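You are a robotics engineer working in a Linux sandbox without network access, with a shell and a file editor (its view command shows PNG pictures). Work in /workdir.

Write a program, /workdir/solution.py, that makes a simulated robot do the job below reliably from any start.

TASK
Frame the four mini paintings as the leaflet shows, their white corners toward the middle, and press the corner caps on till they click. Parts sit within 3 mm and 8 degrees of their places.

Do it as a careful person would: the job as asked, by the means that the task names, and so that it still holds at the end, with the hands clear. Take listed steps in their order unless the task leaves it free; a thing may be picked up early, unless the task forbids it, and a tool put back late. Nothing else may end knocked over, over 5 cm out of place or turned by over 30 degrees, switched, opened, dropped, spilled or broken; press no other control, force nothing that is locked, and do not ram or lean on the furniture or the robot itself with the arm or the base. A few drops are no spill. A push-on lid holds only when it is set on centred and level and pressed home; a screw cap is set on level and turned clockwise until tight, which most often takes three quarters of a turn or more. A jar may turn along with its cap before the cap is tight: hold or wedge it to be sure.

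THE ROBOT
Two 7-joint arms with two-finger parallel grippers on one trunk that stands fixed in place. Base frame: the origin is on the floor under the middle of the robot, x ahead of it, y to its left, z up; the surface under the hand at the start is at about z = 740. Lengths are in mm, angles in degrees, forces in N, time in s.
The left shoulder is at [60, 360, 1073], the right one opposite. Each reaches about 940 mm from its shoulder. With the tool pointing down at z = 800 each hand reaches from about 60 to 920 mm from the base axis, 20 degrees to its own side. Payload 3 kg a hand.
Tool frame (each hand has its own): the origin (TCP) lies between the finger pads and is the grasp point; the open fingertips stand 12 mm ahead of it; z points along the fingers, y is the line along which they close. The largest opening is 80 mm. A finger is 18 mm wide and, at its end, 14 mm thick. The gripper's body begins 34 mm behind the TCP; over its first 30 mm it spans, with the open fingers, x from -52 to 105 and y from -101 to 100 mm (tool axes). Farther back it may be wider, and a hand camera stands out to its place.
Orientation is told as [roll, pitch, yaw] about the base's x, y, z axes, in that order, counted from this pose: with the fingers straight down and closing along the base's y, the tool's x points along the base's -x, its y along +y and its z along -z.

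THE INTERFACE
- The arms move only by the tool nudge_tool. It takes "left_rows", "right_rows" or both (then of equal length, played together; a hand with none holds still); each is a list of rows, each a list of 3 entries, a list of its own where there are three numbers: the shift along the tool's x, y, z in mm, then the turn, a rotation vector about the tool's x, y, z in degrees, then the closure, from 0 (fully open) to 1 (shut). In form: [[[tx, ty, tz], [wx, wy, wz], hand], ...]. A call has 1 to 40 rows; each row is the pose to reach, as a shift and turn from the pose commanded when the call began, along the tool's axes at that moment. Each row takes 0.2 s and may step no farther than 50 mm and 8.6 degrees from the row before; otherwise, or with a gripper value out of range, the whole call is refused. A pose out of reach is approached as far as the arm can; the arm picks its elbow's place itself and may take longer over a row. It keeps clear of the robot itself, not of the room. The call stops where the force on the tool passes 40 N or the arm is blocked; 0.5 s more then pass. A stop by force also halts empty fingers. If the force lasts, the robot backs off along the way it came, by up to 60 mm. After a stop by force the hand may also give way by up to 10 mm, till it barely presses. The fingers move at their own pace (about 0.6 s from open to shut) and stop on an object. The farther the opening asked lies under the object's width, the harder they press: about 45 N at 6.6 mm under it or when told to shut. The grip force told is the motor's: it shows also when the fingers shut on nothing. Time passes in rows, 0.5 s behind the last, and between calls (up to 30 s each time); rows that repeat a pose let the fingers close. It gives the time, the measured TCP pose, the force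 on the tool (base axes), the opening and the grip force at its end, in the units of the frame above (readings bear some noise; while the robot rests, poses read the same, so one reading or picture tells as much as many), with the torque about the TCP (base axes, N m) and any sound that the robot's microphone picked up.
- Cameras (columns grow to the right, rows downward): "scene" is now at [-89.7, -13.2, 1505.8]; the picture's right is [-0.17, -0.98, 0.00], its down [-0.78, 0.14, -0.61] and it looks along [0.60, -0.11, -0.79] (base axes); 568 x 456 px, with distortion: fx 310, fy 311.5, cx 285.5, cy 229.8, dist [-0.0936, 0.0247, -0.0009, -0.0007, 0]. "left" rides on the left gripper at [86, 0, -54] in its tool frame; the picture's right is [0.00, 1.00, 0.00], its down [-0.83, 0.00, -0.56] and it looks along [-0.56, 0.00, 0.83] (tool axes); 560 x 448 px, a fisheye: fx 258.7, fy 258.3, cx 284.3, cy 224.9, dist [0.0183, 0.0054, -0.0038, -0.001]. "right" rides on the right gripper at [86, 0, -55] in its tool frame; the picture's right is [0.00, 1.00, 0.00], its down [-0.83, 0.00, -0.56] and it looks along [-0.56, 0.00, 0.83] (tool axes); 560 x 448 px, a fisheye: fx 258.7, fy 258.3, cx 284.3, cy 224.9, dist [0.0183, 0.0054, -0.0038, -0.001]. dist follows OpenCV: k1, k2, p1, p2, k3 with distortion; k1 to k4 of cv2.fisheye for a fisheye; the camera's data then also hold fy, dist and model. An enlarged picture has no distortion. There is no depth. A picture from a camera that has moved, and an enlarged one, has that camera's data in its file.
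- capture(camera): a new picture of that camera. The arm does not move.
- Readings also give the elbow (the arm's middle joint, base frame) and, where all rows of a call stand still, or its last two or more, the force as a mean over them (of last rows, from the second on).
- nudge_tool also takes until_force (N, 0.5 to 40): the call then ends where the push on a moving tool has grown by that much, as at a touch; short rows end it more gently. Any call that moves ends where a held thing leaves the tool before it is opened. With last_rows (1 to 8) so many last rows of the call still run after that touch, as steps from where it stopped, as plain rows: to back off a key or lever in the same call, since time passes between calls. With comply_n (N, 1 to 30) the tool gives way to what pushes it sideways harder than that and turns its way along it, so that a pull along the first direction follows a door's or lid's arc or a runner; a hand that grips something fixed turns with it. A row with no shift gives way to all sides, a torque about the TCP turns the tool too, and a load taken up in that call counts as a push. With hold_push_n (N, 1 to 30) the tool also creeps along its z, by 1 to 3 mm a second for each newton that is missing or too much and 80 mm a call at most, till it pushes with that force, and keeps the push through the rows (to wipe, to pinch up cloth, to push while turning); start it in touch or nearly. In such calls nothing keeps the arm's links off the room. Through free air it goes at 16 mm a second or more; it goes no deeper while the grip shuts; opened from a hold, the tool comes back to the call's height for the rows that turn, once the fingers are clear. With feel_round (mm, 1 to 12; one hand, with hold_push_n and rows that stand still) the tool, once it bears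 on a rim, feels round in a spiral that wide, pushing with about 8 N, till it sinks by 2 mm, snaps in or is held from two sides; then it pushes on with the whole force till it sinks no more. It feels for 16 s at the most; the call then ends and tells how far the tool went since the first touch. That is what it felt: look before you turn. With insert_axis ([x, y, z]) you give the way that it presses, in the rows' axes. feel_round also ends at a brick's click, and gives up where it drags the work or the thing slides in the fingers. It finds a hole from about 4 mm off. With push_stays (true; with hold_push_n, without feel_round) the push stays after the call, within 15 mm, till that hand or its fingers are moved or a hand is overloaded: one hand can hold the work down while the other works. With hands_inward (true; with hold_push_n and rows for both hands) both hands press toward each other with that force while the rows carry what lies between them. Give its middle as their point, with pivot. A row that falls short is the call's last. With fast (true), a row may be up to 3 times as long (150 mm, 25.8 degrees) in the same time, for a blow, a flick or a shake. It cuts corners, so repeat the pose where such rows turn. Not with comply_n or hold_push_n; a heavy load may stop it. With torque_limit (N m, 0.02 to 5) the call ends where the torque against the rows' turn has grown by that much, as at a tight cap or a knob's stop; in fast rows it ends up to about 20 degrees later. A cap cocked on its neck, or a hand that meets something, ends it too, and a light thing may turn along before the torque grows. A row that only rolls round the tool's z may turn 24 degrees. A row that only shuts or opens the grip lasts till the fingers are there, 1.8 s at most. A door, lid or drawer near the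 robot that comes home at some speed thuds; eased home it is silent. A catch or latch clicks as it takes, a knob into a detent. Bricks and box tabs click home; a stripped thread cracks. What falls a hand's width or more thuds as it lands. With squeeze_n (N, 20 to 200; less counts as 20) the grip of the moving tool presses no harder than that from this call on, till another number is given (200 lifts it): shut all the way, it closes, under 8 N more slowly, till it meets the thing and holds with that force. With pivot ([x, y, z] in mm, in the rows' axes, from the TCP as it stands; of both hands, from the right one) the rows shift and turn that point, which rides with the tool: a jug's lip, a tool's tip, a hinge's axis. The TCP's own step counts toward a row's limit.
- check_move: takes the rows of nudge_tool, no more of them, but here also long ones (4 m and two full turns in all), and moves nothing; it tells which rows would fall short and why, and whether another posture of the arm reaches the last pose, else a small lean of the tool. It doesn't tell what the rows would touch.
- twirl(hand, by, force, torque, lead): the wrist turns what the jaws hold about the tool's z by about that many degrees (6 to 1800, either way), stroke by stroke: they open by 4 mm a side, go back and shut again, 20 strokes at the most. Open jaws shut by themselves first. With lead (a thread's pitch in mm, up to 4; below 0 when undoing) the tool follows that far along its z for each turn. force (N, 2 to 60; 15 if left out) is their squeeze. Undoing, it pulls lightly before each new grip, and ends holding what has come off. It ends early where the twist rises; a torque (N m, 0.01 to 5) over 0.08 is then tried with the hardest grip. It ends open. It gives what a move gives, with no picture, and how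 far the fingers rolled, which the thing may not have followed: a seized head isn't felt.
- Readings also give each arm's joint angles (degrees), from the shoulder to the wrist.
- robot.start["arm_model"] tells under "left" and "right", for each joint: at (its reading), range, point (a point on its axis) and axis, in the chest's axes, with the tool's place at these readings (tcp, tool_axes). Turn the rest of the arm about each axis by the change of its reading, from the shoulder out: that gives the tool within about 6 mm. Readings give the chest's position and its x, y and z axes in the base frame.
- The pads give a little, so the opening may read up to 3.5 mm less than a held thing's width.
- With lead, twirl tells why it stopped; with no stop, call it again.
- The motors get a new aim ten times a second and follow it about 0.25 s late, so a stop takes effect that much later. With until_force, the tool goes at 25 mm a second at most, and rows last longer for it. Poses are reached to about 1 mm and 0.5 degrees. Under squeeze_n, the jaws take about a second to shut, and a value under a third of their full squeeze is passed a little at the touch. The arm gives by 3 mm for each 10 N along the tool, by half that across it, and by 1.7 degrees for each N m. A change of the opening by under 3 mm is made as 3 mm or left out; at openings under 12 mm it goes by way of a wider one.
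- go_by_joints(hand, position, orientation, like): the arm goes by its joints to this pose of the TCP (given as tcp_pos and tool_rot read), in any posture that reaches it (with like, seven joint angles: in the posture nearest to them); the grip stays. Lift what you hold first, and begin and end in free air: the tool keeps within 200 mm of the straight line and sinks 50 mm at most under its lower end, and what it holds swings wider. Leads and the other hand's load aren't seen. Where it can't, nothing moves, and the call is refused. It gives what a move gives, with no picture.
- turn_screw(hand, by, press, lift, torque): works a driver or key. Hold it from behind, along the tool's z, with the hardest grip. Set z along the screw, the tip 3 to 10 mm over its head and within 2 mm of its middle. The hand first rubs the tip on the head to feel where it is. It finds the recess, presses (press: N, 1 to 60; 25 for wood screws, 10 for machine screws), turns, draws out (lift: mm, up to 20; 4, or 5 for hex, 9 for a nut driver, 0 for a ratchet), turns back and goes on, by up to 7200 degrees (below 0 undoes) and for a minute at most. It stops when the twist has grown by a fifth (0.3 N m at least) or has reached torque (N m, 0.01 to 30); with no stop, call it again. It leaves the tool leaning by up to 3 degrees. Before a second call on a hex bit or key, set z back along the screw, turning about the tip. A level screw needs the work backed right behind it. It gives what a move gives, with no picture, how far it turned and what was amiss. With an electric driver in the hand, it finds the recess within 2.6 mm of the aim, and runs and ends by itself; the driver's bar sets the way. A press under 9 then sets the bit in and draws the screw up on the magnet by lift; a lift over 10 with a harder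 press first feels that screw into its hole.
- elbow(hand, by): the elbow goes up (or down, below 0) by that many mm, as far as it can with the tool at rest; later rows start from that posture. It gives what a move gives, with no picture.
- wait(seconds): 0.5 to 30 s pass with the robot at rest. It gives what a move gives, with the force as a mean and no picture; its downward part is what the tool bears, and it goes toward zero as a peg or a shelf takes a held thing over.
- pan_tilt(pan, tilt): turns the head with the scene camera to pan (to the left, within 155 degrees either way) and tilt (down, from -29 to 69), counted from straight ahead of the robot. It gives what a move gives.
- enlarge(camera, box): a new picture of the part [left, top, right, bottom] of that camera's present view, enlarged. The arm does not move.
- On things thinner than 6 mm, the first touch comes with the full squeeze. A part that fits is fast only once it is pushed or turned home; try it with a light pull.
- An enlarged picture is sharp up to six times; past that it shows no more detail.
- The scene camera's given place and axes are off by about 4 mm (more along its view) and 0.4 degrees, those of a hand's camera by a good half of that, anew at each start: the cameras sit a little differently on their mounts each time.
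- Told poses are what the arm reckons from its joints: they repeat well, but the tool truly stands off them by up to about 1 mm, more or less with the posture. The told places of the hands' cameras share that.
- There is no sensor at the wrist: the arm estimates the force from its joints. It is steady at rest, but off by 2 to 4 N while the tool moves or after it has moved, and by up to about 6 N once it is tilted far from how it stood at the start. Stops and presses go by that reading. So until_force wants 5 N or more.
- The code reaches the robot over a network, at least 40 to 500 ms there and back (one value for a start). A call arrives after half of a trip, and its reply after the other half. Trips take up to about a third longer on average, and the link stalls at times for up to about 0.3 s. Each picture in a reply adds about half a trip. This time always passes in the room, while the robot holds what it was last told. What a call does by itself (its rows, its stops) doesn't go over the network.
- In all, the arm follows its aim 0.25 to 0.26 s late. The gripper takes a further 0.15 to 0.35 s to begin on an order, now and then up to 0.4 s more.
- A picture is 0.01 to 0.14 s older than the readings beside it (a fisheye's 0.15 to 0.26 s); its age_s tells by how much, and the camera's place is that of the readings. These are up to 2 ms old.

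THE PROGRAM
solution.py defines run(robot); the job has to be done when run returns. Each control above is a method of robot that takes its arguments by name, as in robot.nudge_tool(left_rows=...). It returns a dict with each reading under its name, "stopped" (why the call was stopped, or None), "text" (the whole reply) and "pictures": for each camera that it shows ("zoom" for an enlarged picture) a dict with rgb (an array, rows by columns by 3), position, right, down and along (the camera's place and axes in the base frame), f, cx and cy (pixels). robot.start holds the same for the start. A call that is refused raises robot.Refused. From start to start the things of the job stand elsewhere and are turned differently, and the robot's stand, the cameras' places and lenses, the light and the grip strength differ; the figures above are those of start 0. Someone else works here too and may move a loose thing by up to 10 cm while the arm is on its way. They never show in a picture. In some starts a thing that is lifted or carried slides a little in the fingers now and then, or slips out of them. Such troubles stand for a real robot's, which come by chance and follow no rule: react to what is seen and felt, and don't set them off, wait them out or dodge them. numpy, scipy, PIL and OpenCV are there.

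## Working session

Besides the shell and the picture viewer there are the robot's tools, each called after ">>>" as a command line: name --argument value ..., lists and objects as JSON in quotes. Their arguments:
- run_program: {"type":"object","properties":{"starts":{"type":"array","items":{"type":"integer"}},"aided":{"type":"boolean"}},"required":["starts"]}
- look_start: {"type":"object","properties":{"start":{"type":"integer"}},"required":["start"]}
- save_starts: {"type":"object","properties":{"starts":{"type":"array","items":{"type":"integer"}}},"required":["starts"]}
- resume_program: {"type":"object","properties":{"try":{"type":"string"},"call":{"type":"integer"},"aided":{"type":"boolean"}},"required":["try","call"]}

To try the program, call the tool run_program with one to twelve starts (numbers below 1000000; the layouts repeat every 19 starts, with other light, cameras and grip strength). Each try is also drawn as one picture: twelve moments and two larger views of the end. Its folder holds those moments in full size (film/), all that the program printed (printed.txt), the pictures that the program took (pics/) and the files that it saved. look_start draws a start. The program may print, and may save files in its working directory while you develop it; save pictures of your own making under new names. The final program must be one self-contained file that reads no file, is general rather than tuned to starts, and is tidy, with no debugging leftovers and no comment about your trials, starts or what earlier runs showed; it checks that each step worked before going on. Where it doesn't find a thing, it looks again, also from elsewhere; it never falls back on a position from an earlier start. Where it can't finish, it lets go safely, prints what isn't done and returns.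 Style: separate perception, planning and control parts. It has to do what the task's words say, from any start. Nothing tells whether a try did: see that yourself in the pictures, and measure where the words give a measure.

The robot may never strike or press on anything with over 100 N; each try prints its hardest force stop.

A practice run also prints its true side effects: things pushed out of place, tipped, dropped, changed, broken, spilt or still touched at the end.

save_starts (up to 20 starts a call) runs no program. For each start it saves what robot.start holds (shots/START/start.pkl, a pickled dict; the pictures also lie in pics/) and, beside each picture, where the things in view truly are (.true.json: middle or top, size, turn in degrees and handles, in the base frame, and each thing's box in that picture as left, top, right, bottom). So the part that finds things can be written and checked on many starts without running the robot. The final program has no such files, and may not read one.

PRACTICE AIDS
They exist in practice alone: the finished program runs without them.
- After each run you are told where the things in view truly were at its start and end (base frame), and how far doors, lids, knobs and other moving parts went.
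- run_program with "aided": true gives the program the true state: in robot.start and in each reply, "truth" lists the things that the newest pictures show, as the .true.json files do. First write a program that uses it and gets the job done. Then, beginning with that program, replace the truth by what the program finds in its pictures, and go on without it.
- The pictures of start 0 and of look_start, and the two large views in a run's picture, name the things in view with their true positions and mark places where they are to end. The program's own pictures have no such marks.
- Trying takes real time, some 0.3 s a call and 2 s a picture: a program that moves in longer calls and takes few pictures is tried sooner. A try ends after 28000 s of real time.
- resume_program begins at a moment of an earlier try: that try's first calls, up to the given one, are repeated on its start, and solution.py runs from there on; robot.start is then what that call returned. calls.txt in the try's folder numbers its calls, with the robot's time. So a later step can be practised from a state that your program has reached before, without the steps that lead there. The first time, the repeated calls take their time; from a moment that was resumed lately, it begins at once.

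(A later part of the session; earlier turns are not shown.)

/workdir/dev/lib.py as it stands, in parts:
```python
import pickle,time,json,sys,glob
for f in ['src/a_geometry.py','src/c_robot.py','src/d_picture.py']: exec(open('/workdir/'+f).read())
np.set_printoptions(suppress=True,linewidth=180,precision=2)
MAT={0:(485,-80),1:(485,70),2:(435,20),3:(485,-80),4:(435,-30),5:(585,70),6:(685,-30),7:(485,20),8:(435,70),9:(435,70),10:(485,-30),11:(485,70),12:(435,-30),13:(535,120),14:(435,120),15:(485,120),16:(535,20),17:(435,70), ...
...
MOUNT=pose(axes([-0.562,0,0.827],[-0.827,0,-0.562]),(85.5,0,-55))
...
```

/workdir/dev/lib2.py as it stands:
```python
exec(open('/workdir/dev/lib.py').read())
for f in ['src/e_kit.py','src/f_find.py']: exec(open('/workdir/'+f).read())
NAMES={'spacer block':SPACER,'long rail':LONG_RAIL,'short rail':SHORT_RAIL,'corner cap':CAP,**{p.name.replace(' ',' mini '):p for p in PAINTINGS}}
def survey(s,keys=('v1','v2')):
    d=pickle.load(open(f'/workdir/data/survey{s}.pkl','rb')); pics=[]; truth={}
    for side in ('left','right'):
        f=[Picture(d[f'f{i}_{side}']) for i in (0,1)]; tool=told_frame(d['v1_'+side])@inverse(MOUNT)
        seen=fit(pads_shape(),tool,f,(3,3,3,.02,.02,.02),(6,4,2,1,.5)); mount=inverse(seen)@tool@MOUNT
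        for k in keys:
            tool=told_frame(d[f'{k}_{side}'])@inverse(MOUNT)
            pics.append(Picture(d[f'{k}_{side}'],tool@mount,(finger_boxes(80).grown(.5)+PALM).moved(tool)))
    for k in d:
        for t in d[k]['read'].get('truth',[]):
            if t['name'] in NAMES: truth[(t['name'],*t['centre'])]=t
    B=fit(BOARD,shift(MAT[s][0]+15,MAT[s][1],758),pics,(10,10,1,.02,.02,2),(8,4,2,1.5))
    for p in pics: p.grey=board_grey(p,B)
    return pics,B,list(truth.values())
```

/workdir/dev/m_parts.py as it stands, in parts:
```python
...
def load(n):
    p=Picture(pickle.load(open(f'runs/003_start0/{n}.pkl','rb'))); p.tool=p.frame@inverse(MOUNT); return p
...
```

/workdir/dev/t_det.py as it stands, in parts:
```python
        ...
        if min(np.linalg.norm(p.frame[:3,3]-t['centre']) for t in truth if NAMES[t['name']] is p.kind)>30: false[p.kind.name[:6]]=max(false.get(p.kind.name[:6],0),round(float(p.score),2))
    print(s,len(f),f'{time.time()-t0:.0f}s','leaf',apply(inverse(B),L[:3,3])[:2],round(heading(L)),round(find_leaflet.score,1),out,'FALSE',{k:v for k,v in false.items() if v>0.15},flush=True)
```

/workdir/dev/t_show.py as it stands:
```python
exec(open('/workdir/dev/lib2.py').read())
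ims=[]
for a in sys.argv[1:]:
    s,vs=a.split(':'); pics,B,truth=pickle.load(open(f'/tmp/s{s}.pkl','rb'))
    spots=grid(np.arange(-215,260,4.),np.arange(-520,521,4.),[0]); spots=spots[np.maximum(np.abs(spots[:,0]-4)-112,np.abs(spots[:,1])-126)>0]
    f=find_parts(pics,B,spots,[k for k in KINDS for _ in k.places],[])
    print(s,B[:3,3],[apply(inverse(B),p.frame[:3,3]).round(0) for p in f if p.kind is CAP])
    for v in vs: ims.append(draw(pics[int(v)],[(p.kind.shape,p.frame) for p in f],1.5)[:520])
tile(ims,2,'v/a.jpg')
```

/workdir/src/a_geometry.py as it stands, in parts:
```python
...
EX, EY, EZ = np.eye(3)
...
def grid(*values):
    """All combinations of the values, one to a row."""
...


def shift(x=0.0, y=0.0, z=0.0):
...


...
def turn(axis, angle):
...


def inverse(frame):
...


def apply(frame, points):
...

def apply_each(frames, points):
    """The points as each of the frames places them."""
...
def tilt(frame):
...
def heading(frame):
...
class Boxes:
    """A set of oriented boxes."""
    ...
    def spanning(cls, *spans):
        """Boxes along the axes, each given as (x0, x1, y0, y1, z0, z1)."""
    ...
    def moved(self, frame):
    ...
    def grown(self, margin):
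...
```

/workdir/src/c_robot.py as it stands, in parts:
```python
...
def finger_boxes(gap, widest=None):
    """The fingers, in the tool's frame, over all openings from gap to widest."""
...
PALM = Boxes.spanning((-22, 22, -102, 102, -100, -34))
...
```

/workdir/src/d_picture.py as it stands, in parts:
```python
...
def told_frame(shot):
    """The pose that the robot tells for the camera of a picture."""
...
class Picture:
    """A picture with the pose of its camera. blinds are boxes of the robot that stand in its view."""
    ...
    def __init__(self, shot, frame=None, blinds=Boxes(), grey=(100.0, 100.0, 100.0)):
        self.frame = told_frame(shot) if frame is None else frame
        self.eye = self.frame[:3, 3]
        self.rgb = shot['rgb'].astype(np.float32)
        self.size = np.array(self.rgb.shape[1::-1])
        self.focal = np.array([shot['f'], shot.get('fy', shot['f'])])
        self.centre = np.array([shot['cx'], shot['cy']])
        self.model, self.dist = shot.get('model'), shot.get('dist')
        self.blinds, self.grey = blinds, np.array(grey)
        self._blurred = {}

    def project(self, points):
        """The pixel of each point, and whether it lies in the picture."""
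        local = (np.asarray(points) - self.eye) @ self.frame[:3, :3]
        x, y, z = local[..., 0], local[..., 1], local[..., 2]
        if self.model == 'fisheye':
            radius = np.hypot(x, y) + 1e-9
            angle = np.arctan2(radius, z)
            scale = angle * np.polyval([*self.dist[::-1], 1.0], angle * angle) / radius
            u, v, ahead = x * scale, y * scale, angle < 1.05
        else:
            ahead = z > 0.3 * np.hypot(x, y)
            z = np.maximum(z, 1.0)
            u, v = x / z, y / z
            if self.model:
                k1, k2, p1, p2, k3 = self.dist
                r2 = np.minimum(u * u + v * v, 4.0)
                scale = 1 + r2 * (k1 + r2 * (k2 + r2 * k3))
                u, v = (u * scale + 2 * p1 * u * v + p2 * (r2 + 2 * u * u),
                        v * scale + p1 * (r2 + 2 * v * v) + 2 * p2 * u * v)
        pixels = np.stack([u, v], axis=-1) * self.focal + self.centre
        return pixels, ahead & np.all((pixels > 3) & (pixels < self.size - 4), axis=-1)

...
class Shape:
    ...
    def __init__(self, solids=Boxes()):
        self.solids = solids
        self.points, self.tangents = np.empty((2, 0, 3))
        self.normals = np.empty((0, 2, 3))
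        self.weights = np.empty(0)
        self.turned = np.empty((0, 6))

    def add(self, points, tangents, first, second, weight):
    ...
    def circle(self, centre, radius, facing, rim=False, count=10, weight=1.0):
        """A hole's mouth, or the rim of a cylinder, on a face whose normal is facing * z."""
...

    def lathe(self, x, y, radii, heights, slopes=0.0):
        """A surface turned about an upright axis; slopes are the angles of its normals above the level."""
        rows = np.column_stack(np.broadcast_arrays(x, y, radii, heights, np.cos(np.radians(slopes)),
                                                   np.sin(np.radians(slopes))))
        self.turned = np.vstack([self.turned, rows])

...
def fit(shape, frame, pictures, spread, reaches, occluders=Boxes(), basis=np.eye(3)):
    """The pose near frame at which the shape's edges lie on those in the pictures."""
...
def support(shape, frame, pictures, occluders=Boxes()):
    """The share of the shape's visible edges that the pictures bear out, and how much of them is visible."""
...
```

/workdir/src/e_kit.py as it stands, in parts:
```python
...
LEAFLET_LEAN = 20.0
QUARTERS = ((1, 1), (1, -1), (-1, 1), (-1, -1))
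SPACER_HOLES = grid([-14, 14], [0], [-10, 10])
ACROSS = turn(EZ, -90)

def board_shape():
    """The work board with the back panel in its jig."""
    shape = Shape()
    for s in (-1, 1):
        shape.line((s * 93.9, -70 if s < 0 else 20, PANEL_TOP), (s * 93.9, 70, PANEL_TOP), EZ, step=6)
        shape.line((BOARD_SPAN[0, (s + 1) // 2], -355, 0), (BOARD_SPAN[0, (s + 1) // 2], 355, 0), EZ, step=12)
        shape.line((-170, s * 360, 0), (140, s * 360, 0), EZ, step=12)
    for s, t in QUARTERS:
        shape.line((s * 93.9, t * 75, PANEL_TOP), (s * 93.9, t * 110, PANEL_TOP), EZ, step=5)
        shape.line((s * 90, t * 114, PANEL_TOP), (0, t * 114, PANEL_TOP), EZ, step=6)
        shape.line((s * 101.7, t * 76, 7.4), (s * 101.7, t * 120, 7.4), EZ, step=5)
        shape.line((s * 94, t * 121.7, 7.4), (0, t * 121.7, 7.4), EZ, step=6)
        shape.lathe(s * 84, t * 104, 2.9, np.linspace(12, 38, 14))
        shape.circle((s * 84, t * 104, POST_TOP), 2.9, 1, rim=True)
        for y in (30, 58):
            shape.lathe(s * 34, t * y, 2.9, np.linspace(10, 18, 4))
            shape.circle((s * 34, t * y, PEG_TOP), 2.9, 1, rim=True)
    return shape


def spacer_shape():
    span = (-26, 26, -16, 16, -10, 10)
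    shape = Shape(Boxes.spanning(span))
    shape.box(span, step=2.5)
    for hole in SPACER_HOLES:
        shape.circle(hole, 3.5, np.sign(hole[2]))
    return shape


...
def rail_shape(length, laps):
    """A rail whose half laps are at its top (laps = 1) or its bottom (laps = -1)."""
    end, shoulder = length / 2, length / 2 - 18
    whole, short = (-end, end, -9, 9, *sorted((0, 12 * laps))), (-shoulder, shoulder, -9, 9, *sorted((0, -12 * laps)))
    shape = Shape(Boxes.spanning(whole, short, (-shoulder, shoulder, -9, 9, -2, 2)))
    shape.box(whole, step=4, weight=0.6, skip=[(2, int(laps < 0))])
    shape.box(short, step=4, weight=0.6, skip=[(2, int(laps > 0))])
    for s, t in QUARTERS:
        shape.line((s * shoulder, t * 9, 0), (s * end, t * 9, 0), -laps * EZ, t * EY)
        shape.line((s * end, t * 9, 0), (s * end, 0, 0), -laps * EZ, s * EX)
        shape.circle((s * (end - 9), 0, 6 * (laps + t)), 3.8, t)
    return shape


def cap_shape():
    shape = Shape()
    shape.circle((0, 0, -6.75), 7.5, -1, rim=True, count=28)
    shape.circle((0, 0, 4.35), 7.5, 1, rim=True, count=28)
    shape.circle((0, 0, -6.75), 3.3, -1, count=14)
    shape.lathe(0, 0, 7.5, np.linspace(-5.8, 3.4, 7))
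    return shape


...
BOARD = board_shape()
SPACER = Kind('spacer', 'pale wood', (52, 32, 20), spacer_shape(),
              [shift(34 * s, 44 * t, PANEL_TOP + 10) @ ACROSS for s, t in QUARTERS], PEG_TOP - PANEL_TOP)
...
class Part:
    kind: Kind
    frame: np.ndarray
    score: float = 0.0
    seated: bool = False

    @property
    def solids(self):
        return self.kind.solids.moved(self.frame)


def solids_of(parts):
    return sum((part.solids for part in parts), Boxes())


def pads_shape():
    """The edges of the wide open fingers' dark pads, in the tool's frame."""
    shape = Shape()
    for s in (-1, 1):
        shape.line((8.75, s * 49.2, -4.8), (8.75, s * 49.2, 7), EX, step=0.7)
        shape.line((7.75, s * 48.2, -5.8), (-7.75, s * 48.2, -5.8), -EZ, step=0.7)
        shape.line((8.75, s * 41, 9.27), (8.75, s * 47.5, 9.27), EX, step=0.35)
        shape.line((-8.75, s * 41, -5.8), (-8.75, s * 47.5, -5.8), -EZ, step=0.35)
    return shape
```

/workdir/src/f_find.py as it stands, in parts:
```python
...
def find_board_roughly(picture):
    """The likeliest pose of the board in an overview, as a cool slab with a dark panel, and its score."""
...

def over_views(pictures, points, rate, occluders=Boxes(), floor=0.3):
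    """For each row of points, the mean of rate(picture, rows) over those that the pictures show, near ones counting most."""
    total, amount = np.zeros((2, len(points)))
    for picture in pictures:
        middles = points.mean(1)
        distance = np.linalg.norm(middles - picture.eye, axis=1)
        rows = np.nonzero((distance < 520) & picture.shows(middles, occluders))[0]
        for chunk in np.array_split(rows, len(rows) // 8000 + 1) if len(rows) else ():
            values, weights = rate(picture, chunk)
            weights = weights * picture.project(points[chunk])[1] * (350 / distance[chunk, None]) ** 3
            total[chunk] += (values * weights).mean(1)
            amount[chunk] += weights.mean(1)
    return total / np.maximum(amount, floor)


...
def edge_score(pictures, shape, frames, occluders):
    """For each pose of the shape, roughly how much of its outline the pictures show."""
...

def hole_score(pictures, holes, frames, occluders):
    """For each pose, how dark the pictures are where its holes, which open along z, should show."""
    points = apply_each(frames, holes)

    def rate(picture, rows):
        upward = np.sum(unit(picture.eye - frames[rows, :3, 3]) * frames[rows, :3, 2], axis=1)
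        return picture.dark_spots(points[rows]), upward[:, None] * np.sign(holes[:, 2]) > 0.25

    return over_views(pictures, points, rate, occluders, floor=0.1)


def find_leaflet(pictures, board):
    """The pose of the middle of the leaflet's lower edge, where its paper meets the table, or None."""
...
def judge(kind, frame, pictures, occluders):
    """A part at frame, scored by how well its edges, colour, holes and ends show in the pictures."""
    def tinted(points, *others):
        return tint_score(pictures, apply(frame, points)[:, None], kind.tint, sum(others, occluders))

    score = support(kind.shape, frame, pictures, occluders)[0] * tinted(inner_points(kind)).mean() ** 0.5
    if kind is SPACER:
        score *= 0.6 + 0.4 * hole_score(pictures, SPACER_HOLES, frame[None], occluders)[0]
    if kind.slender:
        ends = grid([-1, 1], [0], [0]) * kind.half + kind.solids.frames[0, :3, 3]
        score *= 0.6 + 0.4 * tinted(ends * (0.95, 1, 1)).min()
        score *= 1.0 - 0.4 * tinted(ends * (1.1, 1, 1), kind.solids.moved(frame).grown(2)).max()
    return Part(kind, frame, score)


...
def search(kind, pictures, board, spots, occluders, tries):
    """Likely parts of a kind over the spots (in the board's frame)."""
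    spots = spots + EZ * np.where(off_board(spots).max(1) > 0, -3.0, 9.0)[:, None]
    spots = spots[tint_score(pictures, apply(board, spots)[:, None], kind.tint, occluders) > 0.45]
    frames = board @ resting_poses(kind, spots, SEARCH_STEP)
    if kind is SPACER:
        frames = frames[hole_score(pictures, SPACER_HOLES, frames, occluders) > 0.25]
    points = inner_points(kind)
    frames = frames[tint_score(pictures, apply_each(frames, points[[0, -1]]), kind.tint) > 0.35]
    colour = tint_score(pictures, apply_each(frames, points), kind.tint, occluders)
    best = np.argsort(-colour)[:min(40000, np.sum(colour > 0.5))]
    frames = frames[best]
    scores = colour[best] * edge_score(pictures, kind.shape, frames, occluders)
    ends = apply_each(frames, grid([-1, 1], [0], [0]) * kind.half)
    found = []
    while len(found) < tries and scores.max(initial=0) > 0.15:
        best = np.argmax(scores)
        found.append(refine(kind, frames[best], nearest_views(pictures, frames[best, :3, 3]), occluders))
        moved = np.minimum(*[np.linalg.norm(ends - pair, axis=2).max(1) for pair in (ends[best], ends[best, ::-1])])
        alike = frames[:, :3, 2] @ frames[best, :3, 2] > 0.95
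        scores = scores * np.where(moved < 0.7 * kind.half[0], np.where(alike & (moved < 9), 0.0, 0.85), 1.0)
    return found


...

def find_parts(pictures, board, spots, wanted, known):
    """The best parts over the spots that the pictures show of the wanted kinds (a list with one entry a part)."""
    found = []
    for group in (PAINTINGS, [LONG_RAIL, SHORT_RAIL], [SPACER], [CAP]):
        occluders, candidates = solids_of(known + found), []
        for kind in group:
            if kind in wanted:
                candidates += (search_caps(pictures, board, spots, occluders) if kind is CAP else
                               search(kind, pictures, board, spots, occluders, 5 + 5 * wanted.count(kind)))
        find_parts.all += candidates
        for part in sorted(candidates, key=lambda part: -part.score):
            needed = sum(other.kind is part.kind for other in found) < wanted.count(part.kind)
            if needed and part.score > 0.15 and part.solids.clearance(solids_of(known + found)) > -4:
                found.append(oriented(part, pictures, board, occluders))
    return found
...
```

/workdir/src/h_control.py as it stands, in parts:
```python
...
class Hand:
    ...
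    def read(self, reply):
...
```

View /workdir/v/a.jpg

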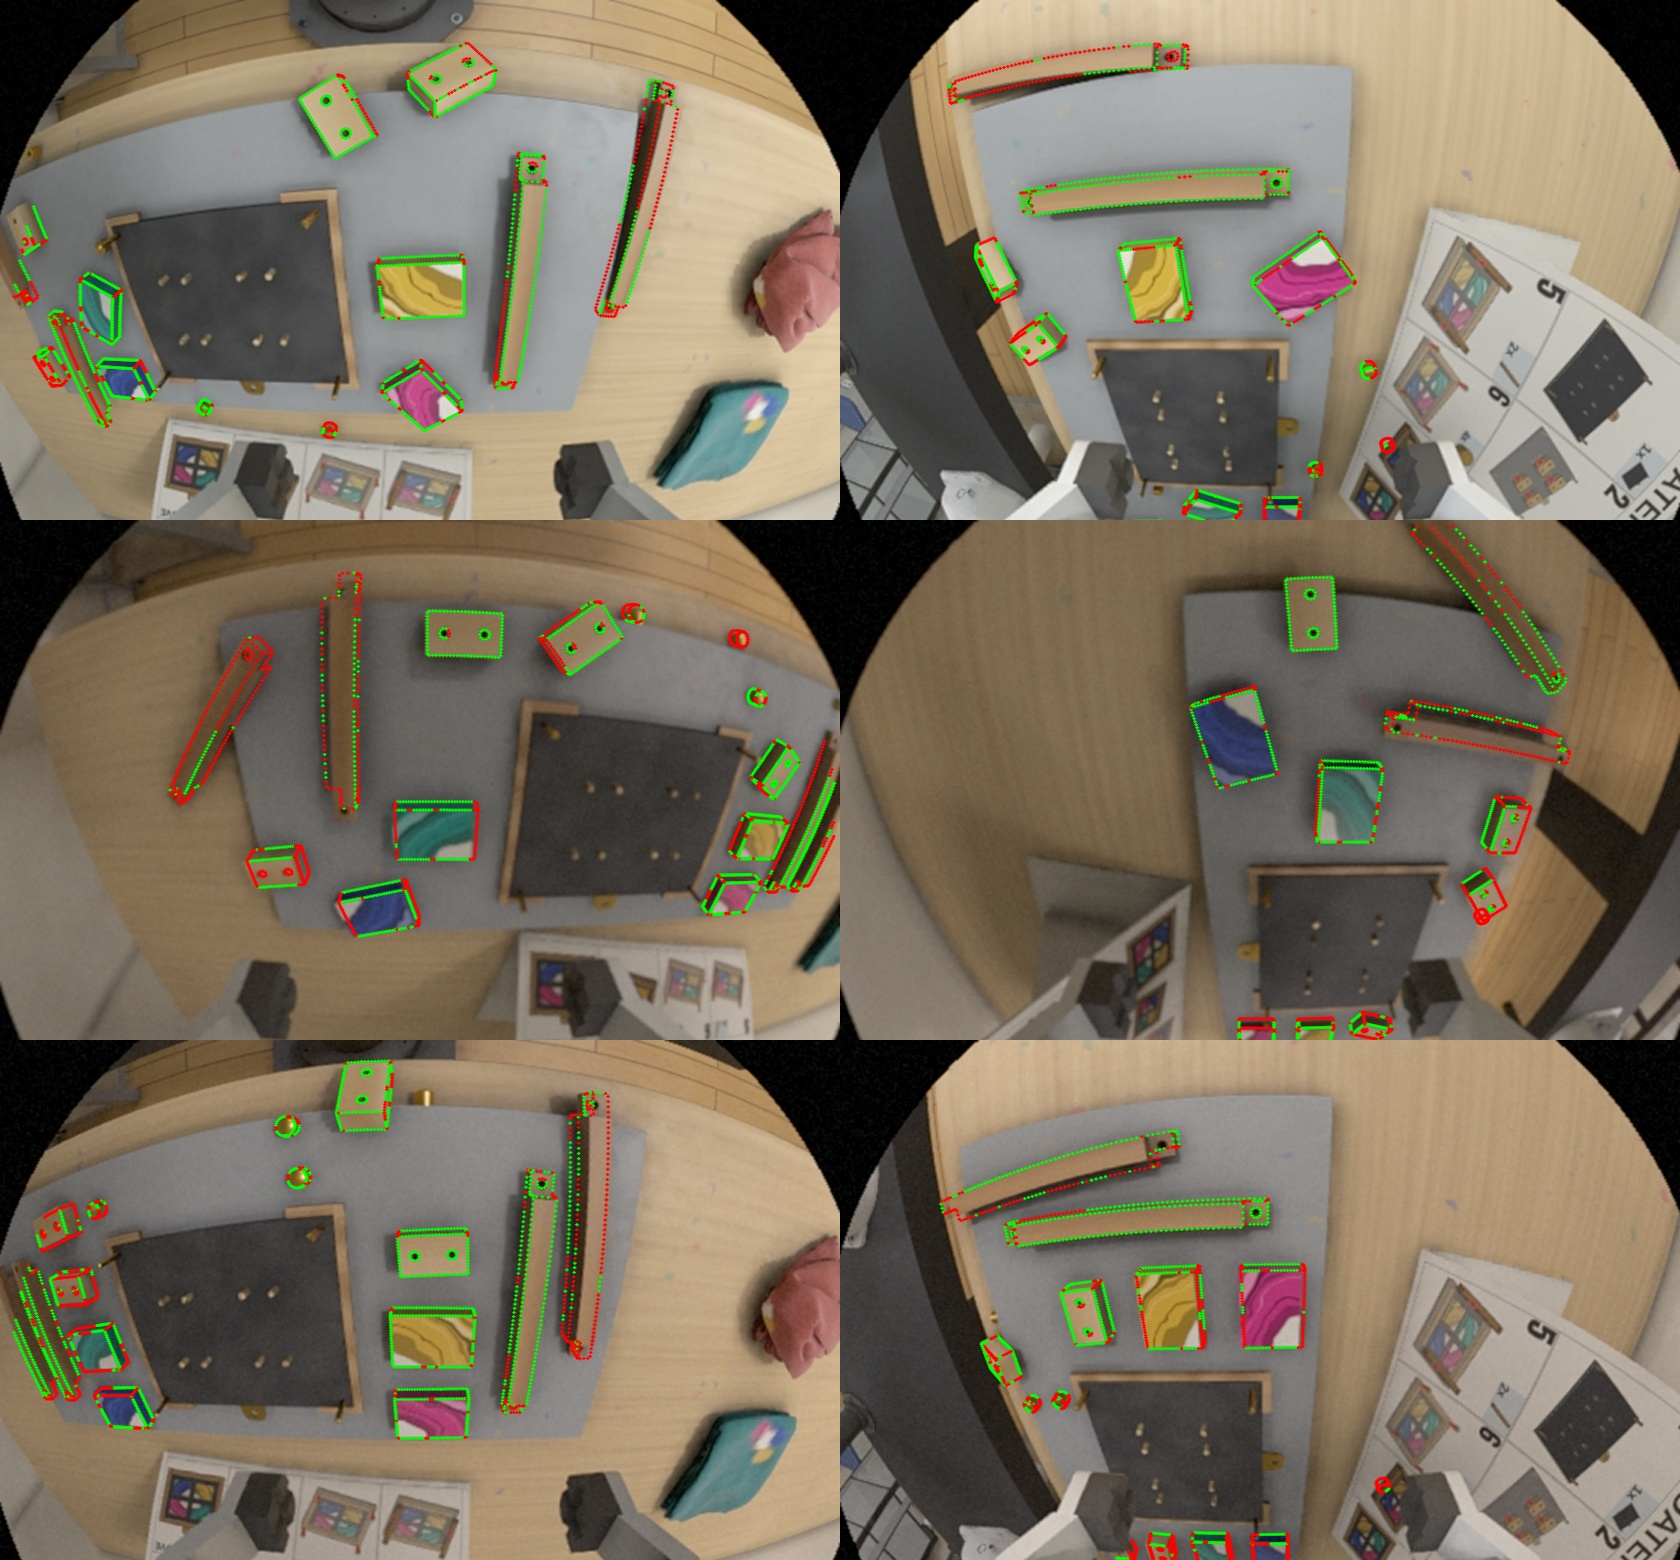

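```bash
cd /workdir; cat > dev/t.py <<'EOF'
exec(open('/workdir/dev/lib2.py').read())
for s in range(19):
    d=pickle.load(open(f'/workdir/data/survey{s}.pkl','rb')); B0=shift(MAT[s][0]+15,MAT[s][1],758); out=[]
    for side in ('left','right'):
        f=[Picture(d[f'f{i}_{side}']) for i in (0,1)]; tool=told_frame(d['v1_'+side])@inverse(MOUNT)
        seen=fit(pads_shape(),tool,f,(3,3,3,.02,.02,.02),(6,4,2,1,.5)); mount=inverse(seen)@tool@MOUNT
        out+=['|',(mount-MOUNT)[:3,3].round(1),round(support(pads_shape(),seen,f)[0],2)]
        for k in ('v1','p1','p2'):
            tool=told_frame(d[f'v{k[1]}_{side}'])@inverse(MOUNT); corr=tool@mount@inverse(told_frame(d[f'v{k[1]}_{side}']))
            p=Picture(d[f'{k}_{side}'],corr@told_frame(d[f'{k}_{side}']),(finger_boxes(80).grown(.5)+PALM).moved(tool))
            B=fit(BOARD,B0,[p],(10,10,10,.02,.02,2),(6,4,2,1.5,1)); out+=[(B-B0)[:3,3].round(1)]
    print(s,' '.join(str(o) for o in out).replace('  ',' ').replace('[ ','['))
EOF
python3 dev/t.py
```

```text
0 | [-1.4 -1.  2.4] 0.96 [-1.6 -1. -1.3] [-1.4 -0.4 -0.7] [-1.9 -0.2 -0.9] | [-4.4 -1.7 1.8] 0.97 [-0.9 -0.5 -3.4] [-0.5 -0. -3.2] [-0.1 1.7 -2.5]
1 | [1. -3.9 -0.9] 0.94 [3.  0.1 -0.8] [3.3 0.9 -0.4] [2.4 -0.7 0.1] | [0.9 -0.6 -0.3] 0.93 [0.6 1.2 -1.9] [0.8 1.2 -0.8] [1.  0.7 -2.1]
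2 | [0.8 1.1 -0.2] 0.9 [1.6 2. -2.1] [1.9 2.9 -1.3] [0.8 1.5 0.6] | [-0.7 1.6 4.5] 0.96 [-0.2 1.1 -2.5] [0.  1.5 -1.8] [-0.7 1.7 -2.2]
3 | [4.1 1. -2.3] 0.97 [1.3 -2.1 -0.9] [1.5 -1.4 -0.2] [0.5 -0.8 0.2] | [0.8 -1.  2.1] 0.96 [1.5 -0.3 -2. ] [1.6 0. -1.1] [0.6 0. -1.7]
4 | [3.6 -1.1 -0.4] 0.87 [-1.7 -1.6 -3. ] [-1.4 -0.8 -2.2] [-0.5 -1.1 -1.3] | [-1.9 0.3 0.2] 0.96 [-1.3 -1.1 -3.6] [-1. -1. -2.6] [-0.8 -1.1 -3.7]
5 | [2.4 1.7 -2.5] 0.91 [-0.5 -0.5 -2. ] [0.  0. -1.3] [-1.3 0.4 -0.2] | [-4.3 -0.2 2.2] 0.94 [0.5 -0.9 -3.9] [1. -0.5 -3.6] [2.  1.3 -2.3]
6 | [2.8 2.9 -4.3] 0.78 [-1.7 2.4 -4.1] [-1.  2.8 -3.2] [0.4 2.1 -3.4] | [2. -0.9 -1.4] 0.9 [-0.8 0.7 -3.2] [-0.4 1. -2.7] [0.4 2.6 -1.5]
7 | [-2.2 0.1 0.6] 0.81 [0.1 -0. -2.3] [1.9 0.7 -1.4] [2.6 0.1 -1.3] | [-3.5 -1.3 3.8] 0.95 [-0.1 0.7 -3. ] [-0.1 0.9 -1.7] [-0.7 0.4 -1.8]
8 | [2.3 -0.4 1.4] 0.92 [-0.9 0.2 -1.9] [-0.6 0.9 -1.4] [-0.5 0.1 -1.4] | [1.4 1. -1.2] 0.94 [1.  1.1 -0.9] [1.2 1.3 0.2] [0.1 2.9 0.6]
9 | [-0.6 2.2 0.6] 0.96 [-1.2 0.8 -0.6] [-0.8 1.4 -0.3] [-0.8 1.1 -0.3] | [0.7 -1.3 1.7] 0.96 [-1.7 1.8 -2.6] [-1.5 1.9 -1.7] [-3.1 0.4 -2.4]
10 | [-5.4 0.9 2.9] 0.93 [-1. -1.3 -0.6] [-0.7 -0.8 0.3] [-1.3 -1.1 -0.1] | [-2.6 -1.3 -0.1] 0.95 [0. -0.8 -2.3] [0.2 -0.3 -1.8] [0.1 0.4 -1.8]
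11 | [-2.4 1.1 2.1] 0.95 [0.7 -2.9 -0.4] [0.8 -2.1 0.7] [0.1 -0.8 1. ] | [1.2 0.3 -3.4] 0.97 [0.3 -1.3 -3.1] [0.7 -0.9 -2.7] [1. -0.8 -2.7]
12 | [0.6 -0.3 -2.8] 0.96 [-2. -1.5 -2.4] [-1.8 -0.8 -1.6] [-2.5 -0.6 -1.5] | [2.9 -1.9 0.4] 0.97 [0.6 -1.3 -2.5] [0.9 -0.9 -2. ] [0.8 0.5 -1.5]
13 | [0.7 3.1 -1. ] 0.96 [-0.7 -1.3 -0.7] [-0.6 -0.4 0.5] [-1.7 0.3 0.7] | [-3.2 -0.6 4.7] 0.95 [-0.3 -1.3 -1.9] [0.2 -0.9 -2. ] [0.5 0.6 -1.7]
14 | [0.9 1.6 -2.6] 0.94 [0.3 -0.4 -1.7] [0.3 0.4 -1.4] [-0.3 0.2 -0. ] | [-1.1 1.7 1.5] 0.95 [1.1 -1.1 -4. ] [1.4 -0.8 -3.7] [1.9 1.1 -2.9]
15 | [1.1 0.5 1.9] 0.91 [-0. -1. -2.] [0.3 -0.3 -1.3] [0.7 -1.8 0.3] | [1.1 -0.5 -3.7] 0.95 [0.3 -1.8 -2.8] [0.6 -1.5 -2.9] [0.7 0. -2.2]
16 | [0.6 1.5 -0. ] 0.97 [-1.2 -0.5 -2.4] [-0.7 -0. -2.2] [0.1 -0.8 -2.1] | [-0.9 -1.2 -1.5] 0.91 [-0.8 0.1 -2.1] [-0.6 0.2 -1.1] [-1.4 0.3 -1.6]
17 | [0.4 -0.5 0.5] 0.96 [0.4 -0.8 -2.5] [0.7 -0.2 -1.9] [0.7 -0.2 -1.5] | [3.2 -1.2 -0.3] 0.93 [2.  0.8 -1.1] [2.  0.8 -0.2] [1.1 2.2 0.1]
18 | [-2.2 -0.4 0.5] 0.93 [0.5 -0.2 -0.5] [0.4 0.6 -0.1] [-0.6 1.4 -0.2] | [2. -0.9 -2.8] 0.93 [2.1 0.5 -1.8] [2.3 0.8 -1. ] [1.9 1.7 -0.2]
```

```bash
cd /workdir; python3 - <<'EOF'
s=open('src/e_kit.py').read()
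s=s.replace("SPACER_HOLES = grid([-14, 14], [0], [-10, 10])\n","")
s=s.replace('''    for hole in SPACER_HOLES:
        shape.circle(hole, 3.5, np.sign(hole[2]))''','''    for s, t in QUARTERS:
        shape.hole((s * 14, 0, t * 10), 3.5, t)''')
s=s.replace("shape.circle((s * (end - 9), 0, 6 * (laps + t)), 3.8, t)","shape.hole((s * (end - 9), 0, 6 * (laps + t)), 3.8, t)")
s=s.replace("shape.circle((0, 0, -6.75), 3.3, -1, count=14)","shape.hole((0, 0, -6.75), 3.3, -1)")
s=s.replace('''def pads_shape():''','''def leaflet_boxes():
    """The leaflet's tent, from the middle of its lower front edge."""
    face = Boxes.spanning((0, 30, -212, 212, 0, 285)).moved(turn(EY, LEAFLET_LEAN))
    return face + Boxes.spanning((96, 195, -212, 212, 0, 265), (40, 96, -212, 212, 0, 110))


def pads_shape():''')
open('src/e_kit.py','w').write(s)
s=open('src/d_picture.py').read()
s=s.replace('''        self.turned = np.empty((0, 6))
''','''        self.turned, self.holes = np.empty((0, 6)), np.empty((0, 4))
''')
s=s.replace('''    def lathe(self''','''    def hole(self, centre, radius, facing):
        self.circle(centre, radius, facing)
        self.holes = np.vstack([self.holes, (*centre, facing)])

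    def lathe(self''')
s=s.replace('''        self.eye = self.frame[:3, 3]
''','')
s=s.replace('''    def project(self, points):''','''    @property
    def eye(self):
        return self.frame[:3, 3]

    def correct(self, change):
        self.frame, self.blinds = change @ self.frame, self.blinds.moved(change)

    def project(self, points):''')
open('src/d_picture.py','w').write(s)
s=open('src/f_find.py').read()
s=s.replace('''def hole_score(pictures, holes, frames, occluders):
    """For each pose, how dark the pictures are where its holes, which open along z, should show."""
    points = apply_each(frames, holes)
''','''def hole_score(pictures, shape, frames, occluders):
    """For each pose of the shape, how dark the pictures are where its holes should show."""
    points = apply_each(frames, shape.holes[:, :3])
''').replace("np.sign(holes[:, 2])","shape.holes[:, 3]").replace("SPACER_HOLES","kind.shape")
s=s.replace('''    if kind is SPACER:
        score *= 0.6 + 0.4 * hole_score(pictures, kind.shape, frame[None], occluders)[0]
''','''    if len(kind.shape.holes):
        score *= 0.6 + 0.4 * hole_score(pictures, kind.shape, frame[None], occluders)[0]
''')
s=s.replace('''        score *= 0.6 + 0.4 * tinted(ends * (0.95, 1, 1)).min()''','''        score *= (0.6 + 0.4 * tinted(ends * (0.95, 1, 1)).min()) * (1.0 if tilt(frame) < 120 else 0.75)''')
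s=s.replace('''    scores = colour[best] * edge_score(pictures, kind.shape, frames, occluders)
''','''    scores = colour[best] * edge_score(pictures, kind.shape, frames, occluders) * (1 - tilt(frames) / 900)
''')
s=s.replace("def find_parts(pictures, board, spots, wanted, known):","def find_parts(pictures, board, spots, wanted, known, screens):").replace("occluders, candidates = solids_of(known + found), []","occluders, candidates = screens + solids_of(known + found), []")
s=s.replace('''def over_views(''','''def register(pictures, board):
    """The board's level pose near board. Each picture's camera is corrected so that it sees the board just there."""
    board = fit(BOARD, board, pictures, (15, 15, 1.5, 0.01, 0.01, 3), (25, 15, 8, 4, 2))
    for picture in pictures:
        picture.correct(board @ inverse(fit(BOARD, board, [picture], (2, 2, 2, 0.25, 0.25, 0.25), (4, 2.5, 1.5, 1))))
    return board


def over_views(''')
open('src/f_find.py','w').write(s)
s=open('dev/lib2.py').read()
s=s.replace("B=fit(BOARD,shift(MAT[s][0]+15,MAT[s][1],758),pics,(10,10,1,.02,.02,2),(8,4,2,1.5))","B=register(pics,find_board_roughly(Picture(pickle.load(open(f'/workdir/shots/{s}/start.pkl','rb'))['pictures']['scene']))[0])")
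open('dev/lib2.py','w').write(s)
for f in ('dev/t_det.py','dev/t_show.py'):
    s=open(f).read(); s=s.replace("k.places],[])","k.places],[],leaflet_boxes().moved(find_leaflet(pics,B)))").replace("print(s,len(f)","print(s,(B[:3,3]-(MAT[int(s)][0]+15,MAT[int(s)][1],758)).round(0),len(f)").replace("'leaf',apply(inverse(B),L[:3,3])[:2],round(heading(L)),round(find_leaflet.score,1),",""); open(f,'w').write(s)
EOF
ls shots | head -3; cat > dev/mk.py <<'EOF'
exec(open('/workdir/dev/lib2.py').read())
for s in range(19): pickle.dump(survey(s),open(f'/tmp/s{s}.pkl','wb'))
EOF
export OMP_NUM_THREADS=1 OPENBLAS_NUM_THREADS=1; python3 dev/mk.py;  (python3 dev/t_det.py 0 1 2 3 4 5 6 7 8 9 > /tmp/o1 2>&1 &  python3 dev/t_det.py 10 11 12 13 14 15 16 17 18 > /tmp/o2 2>&1; wait); cat /tmp/o1 /tmp/o2
```

```text
0
1
10
0 [-2. -1. -2.] 16 21s ['cap 0.28 e2 y0 t0/88'] FALSE {'gold p': 0.25, 'long r': 0.23, 'short ': 0.24, 'spacer': 0.16, 'cap': 0.25}
1 [ 1.  0. -1.] 16 21s [] FALSE {'teal p': 0.22, 'long r': 0.19, 'short ': 0.23, 'spacer': 0.19, 'cap': 0.34}
2 [ 0.  1. -2.] 16 17s [] FALSE {'long r': 0.19, 'short ': 0.25, 'spacer': 0.22, 'cap': 0.23}
3 [ 1. -1. -1.] 16 21s ['short rail 0.30 e2 y-0 t0/0', 'long rail 0.17 e4 y2 t0/0'] FALSE {'blue p': 0.25, 'long r': 0.22, 'short ': 0.22}
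4 [-1. -1. -3.] 16 20s [] FALSE {'gold p': 0.27, 'short ': 0.22, 'spacer': 0.17, 'cap': 0.25}
5 [-0. -1. -3.] 16 22s [] FALSE {'long r': 0.16, 'short ': 0.23, 'cap': 0.2}
6 [-1.  2. -5.] 16 21s ['cap 0.46 e5 y0 t0/0', 'cap 0.44 e5 y0 t0/0', 'cap 0.41 e6 y0 t0/90', 'cap 0.39 e6 y0 t0/0'] FALSE {'gold p': 0.22, 'short ': 0.19, 'cap': 0.17}
7 [ 0.  0. -2.] 16 21s [] FALSE {'long r': 0.18, 'short ': 0.2, 'cap': 0.38}
8 [-0.  1. -1.] 16 22s ['short rail 0.28 e1 y0 t90/90'] FALSE {'long r': 0.17, 'short ': 0.22, 'spacer': 0.18}
9 [-2.  1. -1.] 16 20s [] FALSE {'long r': 0.19, 'short ': 0.22, 'cap': 0.22}
10 [-1. -1. -1.] 16 21s [] FALSE {'long r': 0.16, 'short ': 0.23, 'cap': 0.26}
11 [ 0. -2. -2.] 16 21s ['spacer 0.39 e4 y4 t59/47'] FALSE {'long r': 0.18, 'short ': 0.22, 'spacer': 0.18}
12 [-1. -1. -2.] 16 18s ['cap 0.31 e6 y0 t0/88'] FALSE {'teal p': 0.23, 'long r': 0.2, 'short ': 0.22, 'cap': 0.21}
13 [-0. -1. -2.] 16 21s [] FALSE {'teal p': 0.24, 'long r': 0.2, 'short ': 0.24, 'spacer': 0.18, 'cap': 0.19}
14 [ 1. -1. -3.] 16 20s [] FALSE {'long r': 0.23, 'short ': 0.25, 'spacer': 0.22}
15 [ 0. -2. -2.] 16 20s ['short rail 0.28 e3 y-1 t0/0'] FALSE {'short ': 0.23, 'cap': 0.17}
16 [-1. -0. -2.] 16 21s [] FALSE {'teal p': 0.22, 'long r': 0.19, 'short ': 0.23, 'spacer': 0.22, 'cap': 0.26}
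17 [ 1.  1. -1.] 16 21s [] FALSE {'long r': 0.2, 'short ': 0.25, 'spacer': 0.2}
18 [ 2.  0. -1.] 16 22s [] FALSE {'teal p': 0.21, 'long r': 0.16, 'short ': 0.2, 'spacer': 0.19}
```

```bash
cd /workdir
for r in 17 4 36 23; do echo == $r; grep -h "^SEAT\|^PRESS" runs/006_start$r/log.txt | sed 's/  */ /g;s/off [0-9.]* //' | tr '\n' ';' | cut -c1-1100; echo; done; grep -h -B3 -A3 snap runs/006_start4/log.txt | sed 's/  */ /g' | cut -c1-260 | head -16; grep -h "feel_round" runs/006_start23/log.txt | sed 's/  */ /g' | cut -c1-360 | head -5
```

```text
== 17
SEAT spacer [0.01 0.16 1.35];SEAT spacer [ 0.18 -0.24 1.18];SEAT teal painting [-0.55 -0.39 -0.75];SEAT gold painting [-0.53 -0.13 -4.13];SEAT blue painting [ 0.06 -0.27 -4.37];SEAT long rail [ 0.21 -0.3 1. ];SEAT short rail [-0.2 0.71 11.42];SEAT2 short rail [-0.18 1.2 0.91];SEAT short rail [0.73 0.04 0.96];SEAT cap [ 0.07 -1.02 4.82];PRESS 12 [ 0.58 -0.81 4.82];PRESS 20 [ 0.18 -0.87 4.72];PRESS 30 [ 0.03 -1.63 4.53];SEAT cap [ 0.03 -0.35 -3.17];PRESS 12 [ 0.63 -0.02 -13.08];PRESS 20 [ 0.78 0.13 -12.98];PRESS 30 [ 1.5 -0.25 -13.48];

== 4
SEAT spacer [-0.16 0.43 1.58];SEAT spacer [ 0.46 -1.05 1.85];SEAT teal painting [ 0.27 1.03 -1.16];SEAT pink painting [-0.48 0.44 0.63];SEAT gold painting [-0.72 0.01 -0.24];SEAT blue painting [-0.11 -0.89 -3.67];SEAT long rail [0.28 0.46 2.89];SEAT2 long rail [1.38 1.9 2.39];SEAT3 long rail [1.28 1.7 2.39];SEAT short rail [ 1.25 -0.06 7.17];SEAT2 short rail [ 0.9 -1.4 7.27];SEAT3 short rail [ 1. -1.4 7.17];SEAT short rail [-0.09 0.33 20.16];SEAT2 short rail [0.46 0.39 1.27];SEAT cap [-0.06 0.03 2.63];PRESS 12 [ 0.27 -0.28 1.33];PRESS 20 [ 0.32 -0.02 0.13];PRESS 30 [ 0.46 -0.11 0.03];SEAT cap [-0.43 0.19 3.23];PRESS 12 [-0.12 0.1 2.23];PRESS 20 [-0.12 -0.2 0.83];PRESS 30 [ 0.08 -0.2 0.73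];SEAT cap [ 0.61 -0.23 11.39];SEAT2 cap [ 0.52 -4.34 11.49];SEAT3 cap [ 0.41 -4.55 11.59];PRESS 12 [ 0.21 -4.65 11.59];PRESS 20 [ 0.11 -4.65 11.59];PRESS 30 [-0.31 -5.49 11.39];

== 36
SEAT spacer [-1.83 0.5 12.32];SEAT2 spacer [-0.59 0.21 1.41];SEAT spacer [-1.26 -0.67 0.98];SEAT teal painting [0.76 1.26 7.8 ];SEAT2 teal painting [-3.16 -0.95 7.8 ];SEAT3 teal painting [-3.26 -1.05 7.7 ];SEAT gold painting [-1.14 -0.53 -3.13];SEAT blue painting [-0.58 -1.38 -3.93];SEAT long rail [ 0.55 1.06 30.86];SEAT2 long rail [0.53 0.14 3.87];SEAT3 long rail [0.53 0.18 3.87];SEAT short rail [1.42 0.64 1.14];SEAT short rail [ 0.51 1.23 23.27];SEAT2 short rail [0.92 0.47 6.77];SEAT3 short rail [0.9 0.47 6.78];SEAT cap [-1.47 -0.3 9.46];SEAT2 cap [-0.19 0.32 1.56];PRESS 12 [-0.29 0.32 1.56];PRESS 20 [-0.19 0.33 1.06];PRESS 30 [-0.09 0.23 0.96];SEAT cap [-0.77 -0.61 9.18];SEAT2 cap [0.65 0.54 1.39];PRESS 12 [0.75 0.54 1.39];PRESS 20 [0.85 0.75 0.69];PRESS 30 [1.05 0.95 0.59];

== 23
SEAT spacer [-1.93 0.71 13.29];SEAT2 spacer [ 0.33 -0.43 1.1 ];SEAT spacer [ 0.87 -1.04 1.67];SEAT teal painting [0.22 1.43 8.9 ];SEAT2 teal painting [ 1.67 0.85 -1.21];SEAT pink painting [-0.97 0.59 -3.76];SEAT gold painting [-2.16 0.28 11.35];SEAT2 gold painting [ 0.27 1.18 -0.35];SEAT blue painting [ 0.28 -2.37 -4. ];SEAT long rail [1.53 0.84 5.67];SEAT2 long rail [0.74 1.12 5.28];SEAT3 long rail [0.74 1.12 5.28];SEAT short rail [1.35 0.1 2.85];SEAT2 short rail [-0.41 -1.14 1.55];SEAT cap [-1.87 0.88 8.59];SEAT2 cap [ 0.89 -0.02 0.5 ];PRESS 12 [ 0.91 -0.03 0.5 ];PRESS 20 [ 0.99 -0.12 0.4 ];PRESS 30 [ 1.09 -0.22 0.3 ];SEAT cap [-1.62 -1.22 9.67];SEAT2 cap [ 0.6 -0.72 1.67];PRESS 12 [ 0.6 -0.72 1.57];PRESS 20 [ 0.59 -0.73 1.27];PRESS 30 [ 0.76 -0.63 1.17];SEAT cap [ 0.44 -1.72 8.79];SEAT2 cap [-0.59 -0.78 0.99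];PRESS 12 [-0.58 -0.67 0.99];PRESS 20 [-0.58 -0.47 0.99];PRESS 30 [-0.58 -0.27 0.89];

 l 402.9 n 2 aim [534. 74. 817.5] err [ 0. -0.2 0.9] 0.2 F [0.1, -0.4, 1.6] gap 14.0 27.2 ['stops so far: 3, the hardest at 59 N']
 l 404.8 n 7 aim [534. 74. 802.5] err [ 0.5 -0.3 6.6] 0.2 F [0.0, -1.0, 2.9] gap 14.0 27.0 {'until_force': 7} stopped in row 6 (left hand): the force on the tool changed by as much as was asked; the commanded pose now lies on the row's line, as far along as th
SEAT cap off 0.7 [-0.06 0.03 2.63]
 l 406.4 n 7 aim [534.5 73.7 797.1] err [ 0.3 -0.3 10.7] 0.1 F [-0.6, -0.3, 2.5] gap 14.0 26.9 {'until_force': 12} stopped in row 4 (left hand): the force on the tool changed by as much as was asked; the commanded pose now lies on the row's line, as far along 
PRESS 12 [ 0.27 -0.28 1.33]
 l 408.5 n 7 aim [534.8 73.4 795.8] err [ 0. 0.3 10.8] 0.3 F [-0.4, -0.2, 2.5] gap 13.7 26.1 {'until_force': 20} stopped in row 7 (left hand): the force on the tool changed by as much as was asked; the commanded pose now lies on the row's line, as far along as
PRESS 20 [ 0.32 -0.02 0.13]
--
 r 438.1 n 2 aim [ 534.1 -134.8 816.6] err [0.2 0.5 1. ] 0.4 F [-1.0, -1.2, 0.8] gap 14.4 28.8 ['stops so far: 3, the hardest at 59 N']
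 r 439.8 n 7 aim [ 534.1 -134.8 801.6] err [0.1 0.6 7.2] 0.2 F [0.0, -2.1, 2.5] gap 14.4 28.7 {'until_force': 7} stopped in row 5 (right hand): the force on the tool changed by as much as was asked; the commanded pose now lies on the row's line, as far along a
SEAT cap off 0.7 [-0.43 0.19 3.23]
 r 441.4 n 7 aim [ 534.2 -134.2 796.8] err [ 0.3 -0.1 11. ] 0.1 F [-0.3, -1.9, 2.7] gap 14.4 28.4 {'until_force': 12} stopped in row 4 (right hand): the force on the tool changed by as much as was asked; the commanded pose now lies on the row's line, as far al
PRESS 12 [-0.12 0.1 2.23]
 r 443.6 n 7 aim [ 534.5 -134.3 795.8] err [ 0. -0.3 10.6] 0.0 F [-0.6, -1.8, 2.8] gap 14.0 28.1 {'until_force': 20} stopped in row 7 (right hand): the force on the tool changed by as much as was asked; the commanded pose now lies on the row's line, as far alo
PRESS 20 [-0.12 -0.2 0.83]
 l 45.3 n 3 aim [484.6 15.1 795.5] err [ -1.2 -2.1 -12.2] 0.7 F [0.2, 0.4, 0.6] gap 31.4 30.8 {'hold_push_n': 10, 'feel_round': 3} stopped in row 3 (left hand): it sank and bears again, or is held from two sides; the commanded pose is now the measured one ['the left tool went since the first touch: [-1.5, -1.8, -12.0]', 'stopped in row 3 (left hand): it sank
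 r 125.2 n 3 aim [484.8 15.2 799.4] err [ -0.6 -1.6 -10.1] 1.2 F [-0.3, 1.9, 0.8] gap 49.6 29.9 {'hold_push_n': 10, 'feel_round': 3} stopped in row 3 (right hand): it sank and bears again, or is held from two sides; the commanded pose is now the measured one ['the right tool went since the first touch: [-0.6, -1.2, 0.0]', 'stopped in row 3 (right hand): it s
 l 209.0 n 3 aim [415.5 15.3 806.2] err [ 0.9 -2.5 -11.7] 0.4 F [0.0, -1.5, 3.1] gap 69.4 30.2 {'hold_push_n': 10, 'feel_round': 3} stopped in row 3 (left hand): it sank and bears again, or is held from two sides; the commanded pose is now the measured one ['the left tool went since the first touch: [1.2, -2.3, -11.5]', 'stops so far: 1, the hardest at 45 N'
 l 297.0 n 3 aim [367.3 -32.5 795.7] err [ 0. 0.9 -0.4] 1.4 F [-1.6, -0.1, 1.0] gap 17.3 28.6 {'hold_push_n': 10, 'feel_round': 3} stopped in row 3 (left hand): it sank and bears again, or is held from two sides; the commanded pose is now the measured one ['the left tool went since the first touch: [-0.1, 1.0, -0.4]', 'stops so far: 1, the hardest at 45 N', 
 r 342.6 n 3 aim [452.2 74. 791.3] err [-1.8 -1.3 -1.3] 0.4 F [-1.0, 1.1, 2.9] gap 17.6 27.6 {'hold_push_n': 10, 'feel_round': 3} stopped in row 3 (right hand): it sank and bears again, or is held from two sides; the commanded pose is now the measured one ['the right tool went since the first touch: [-1.9, -1.4, -0.3]', 'stops so far: 1, the hardest at 45 N'
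```

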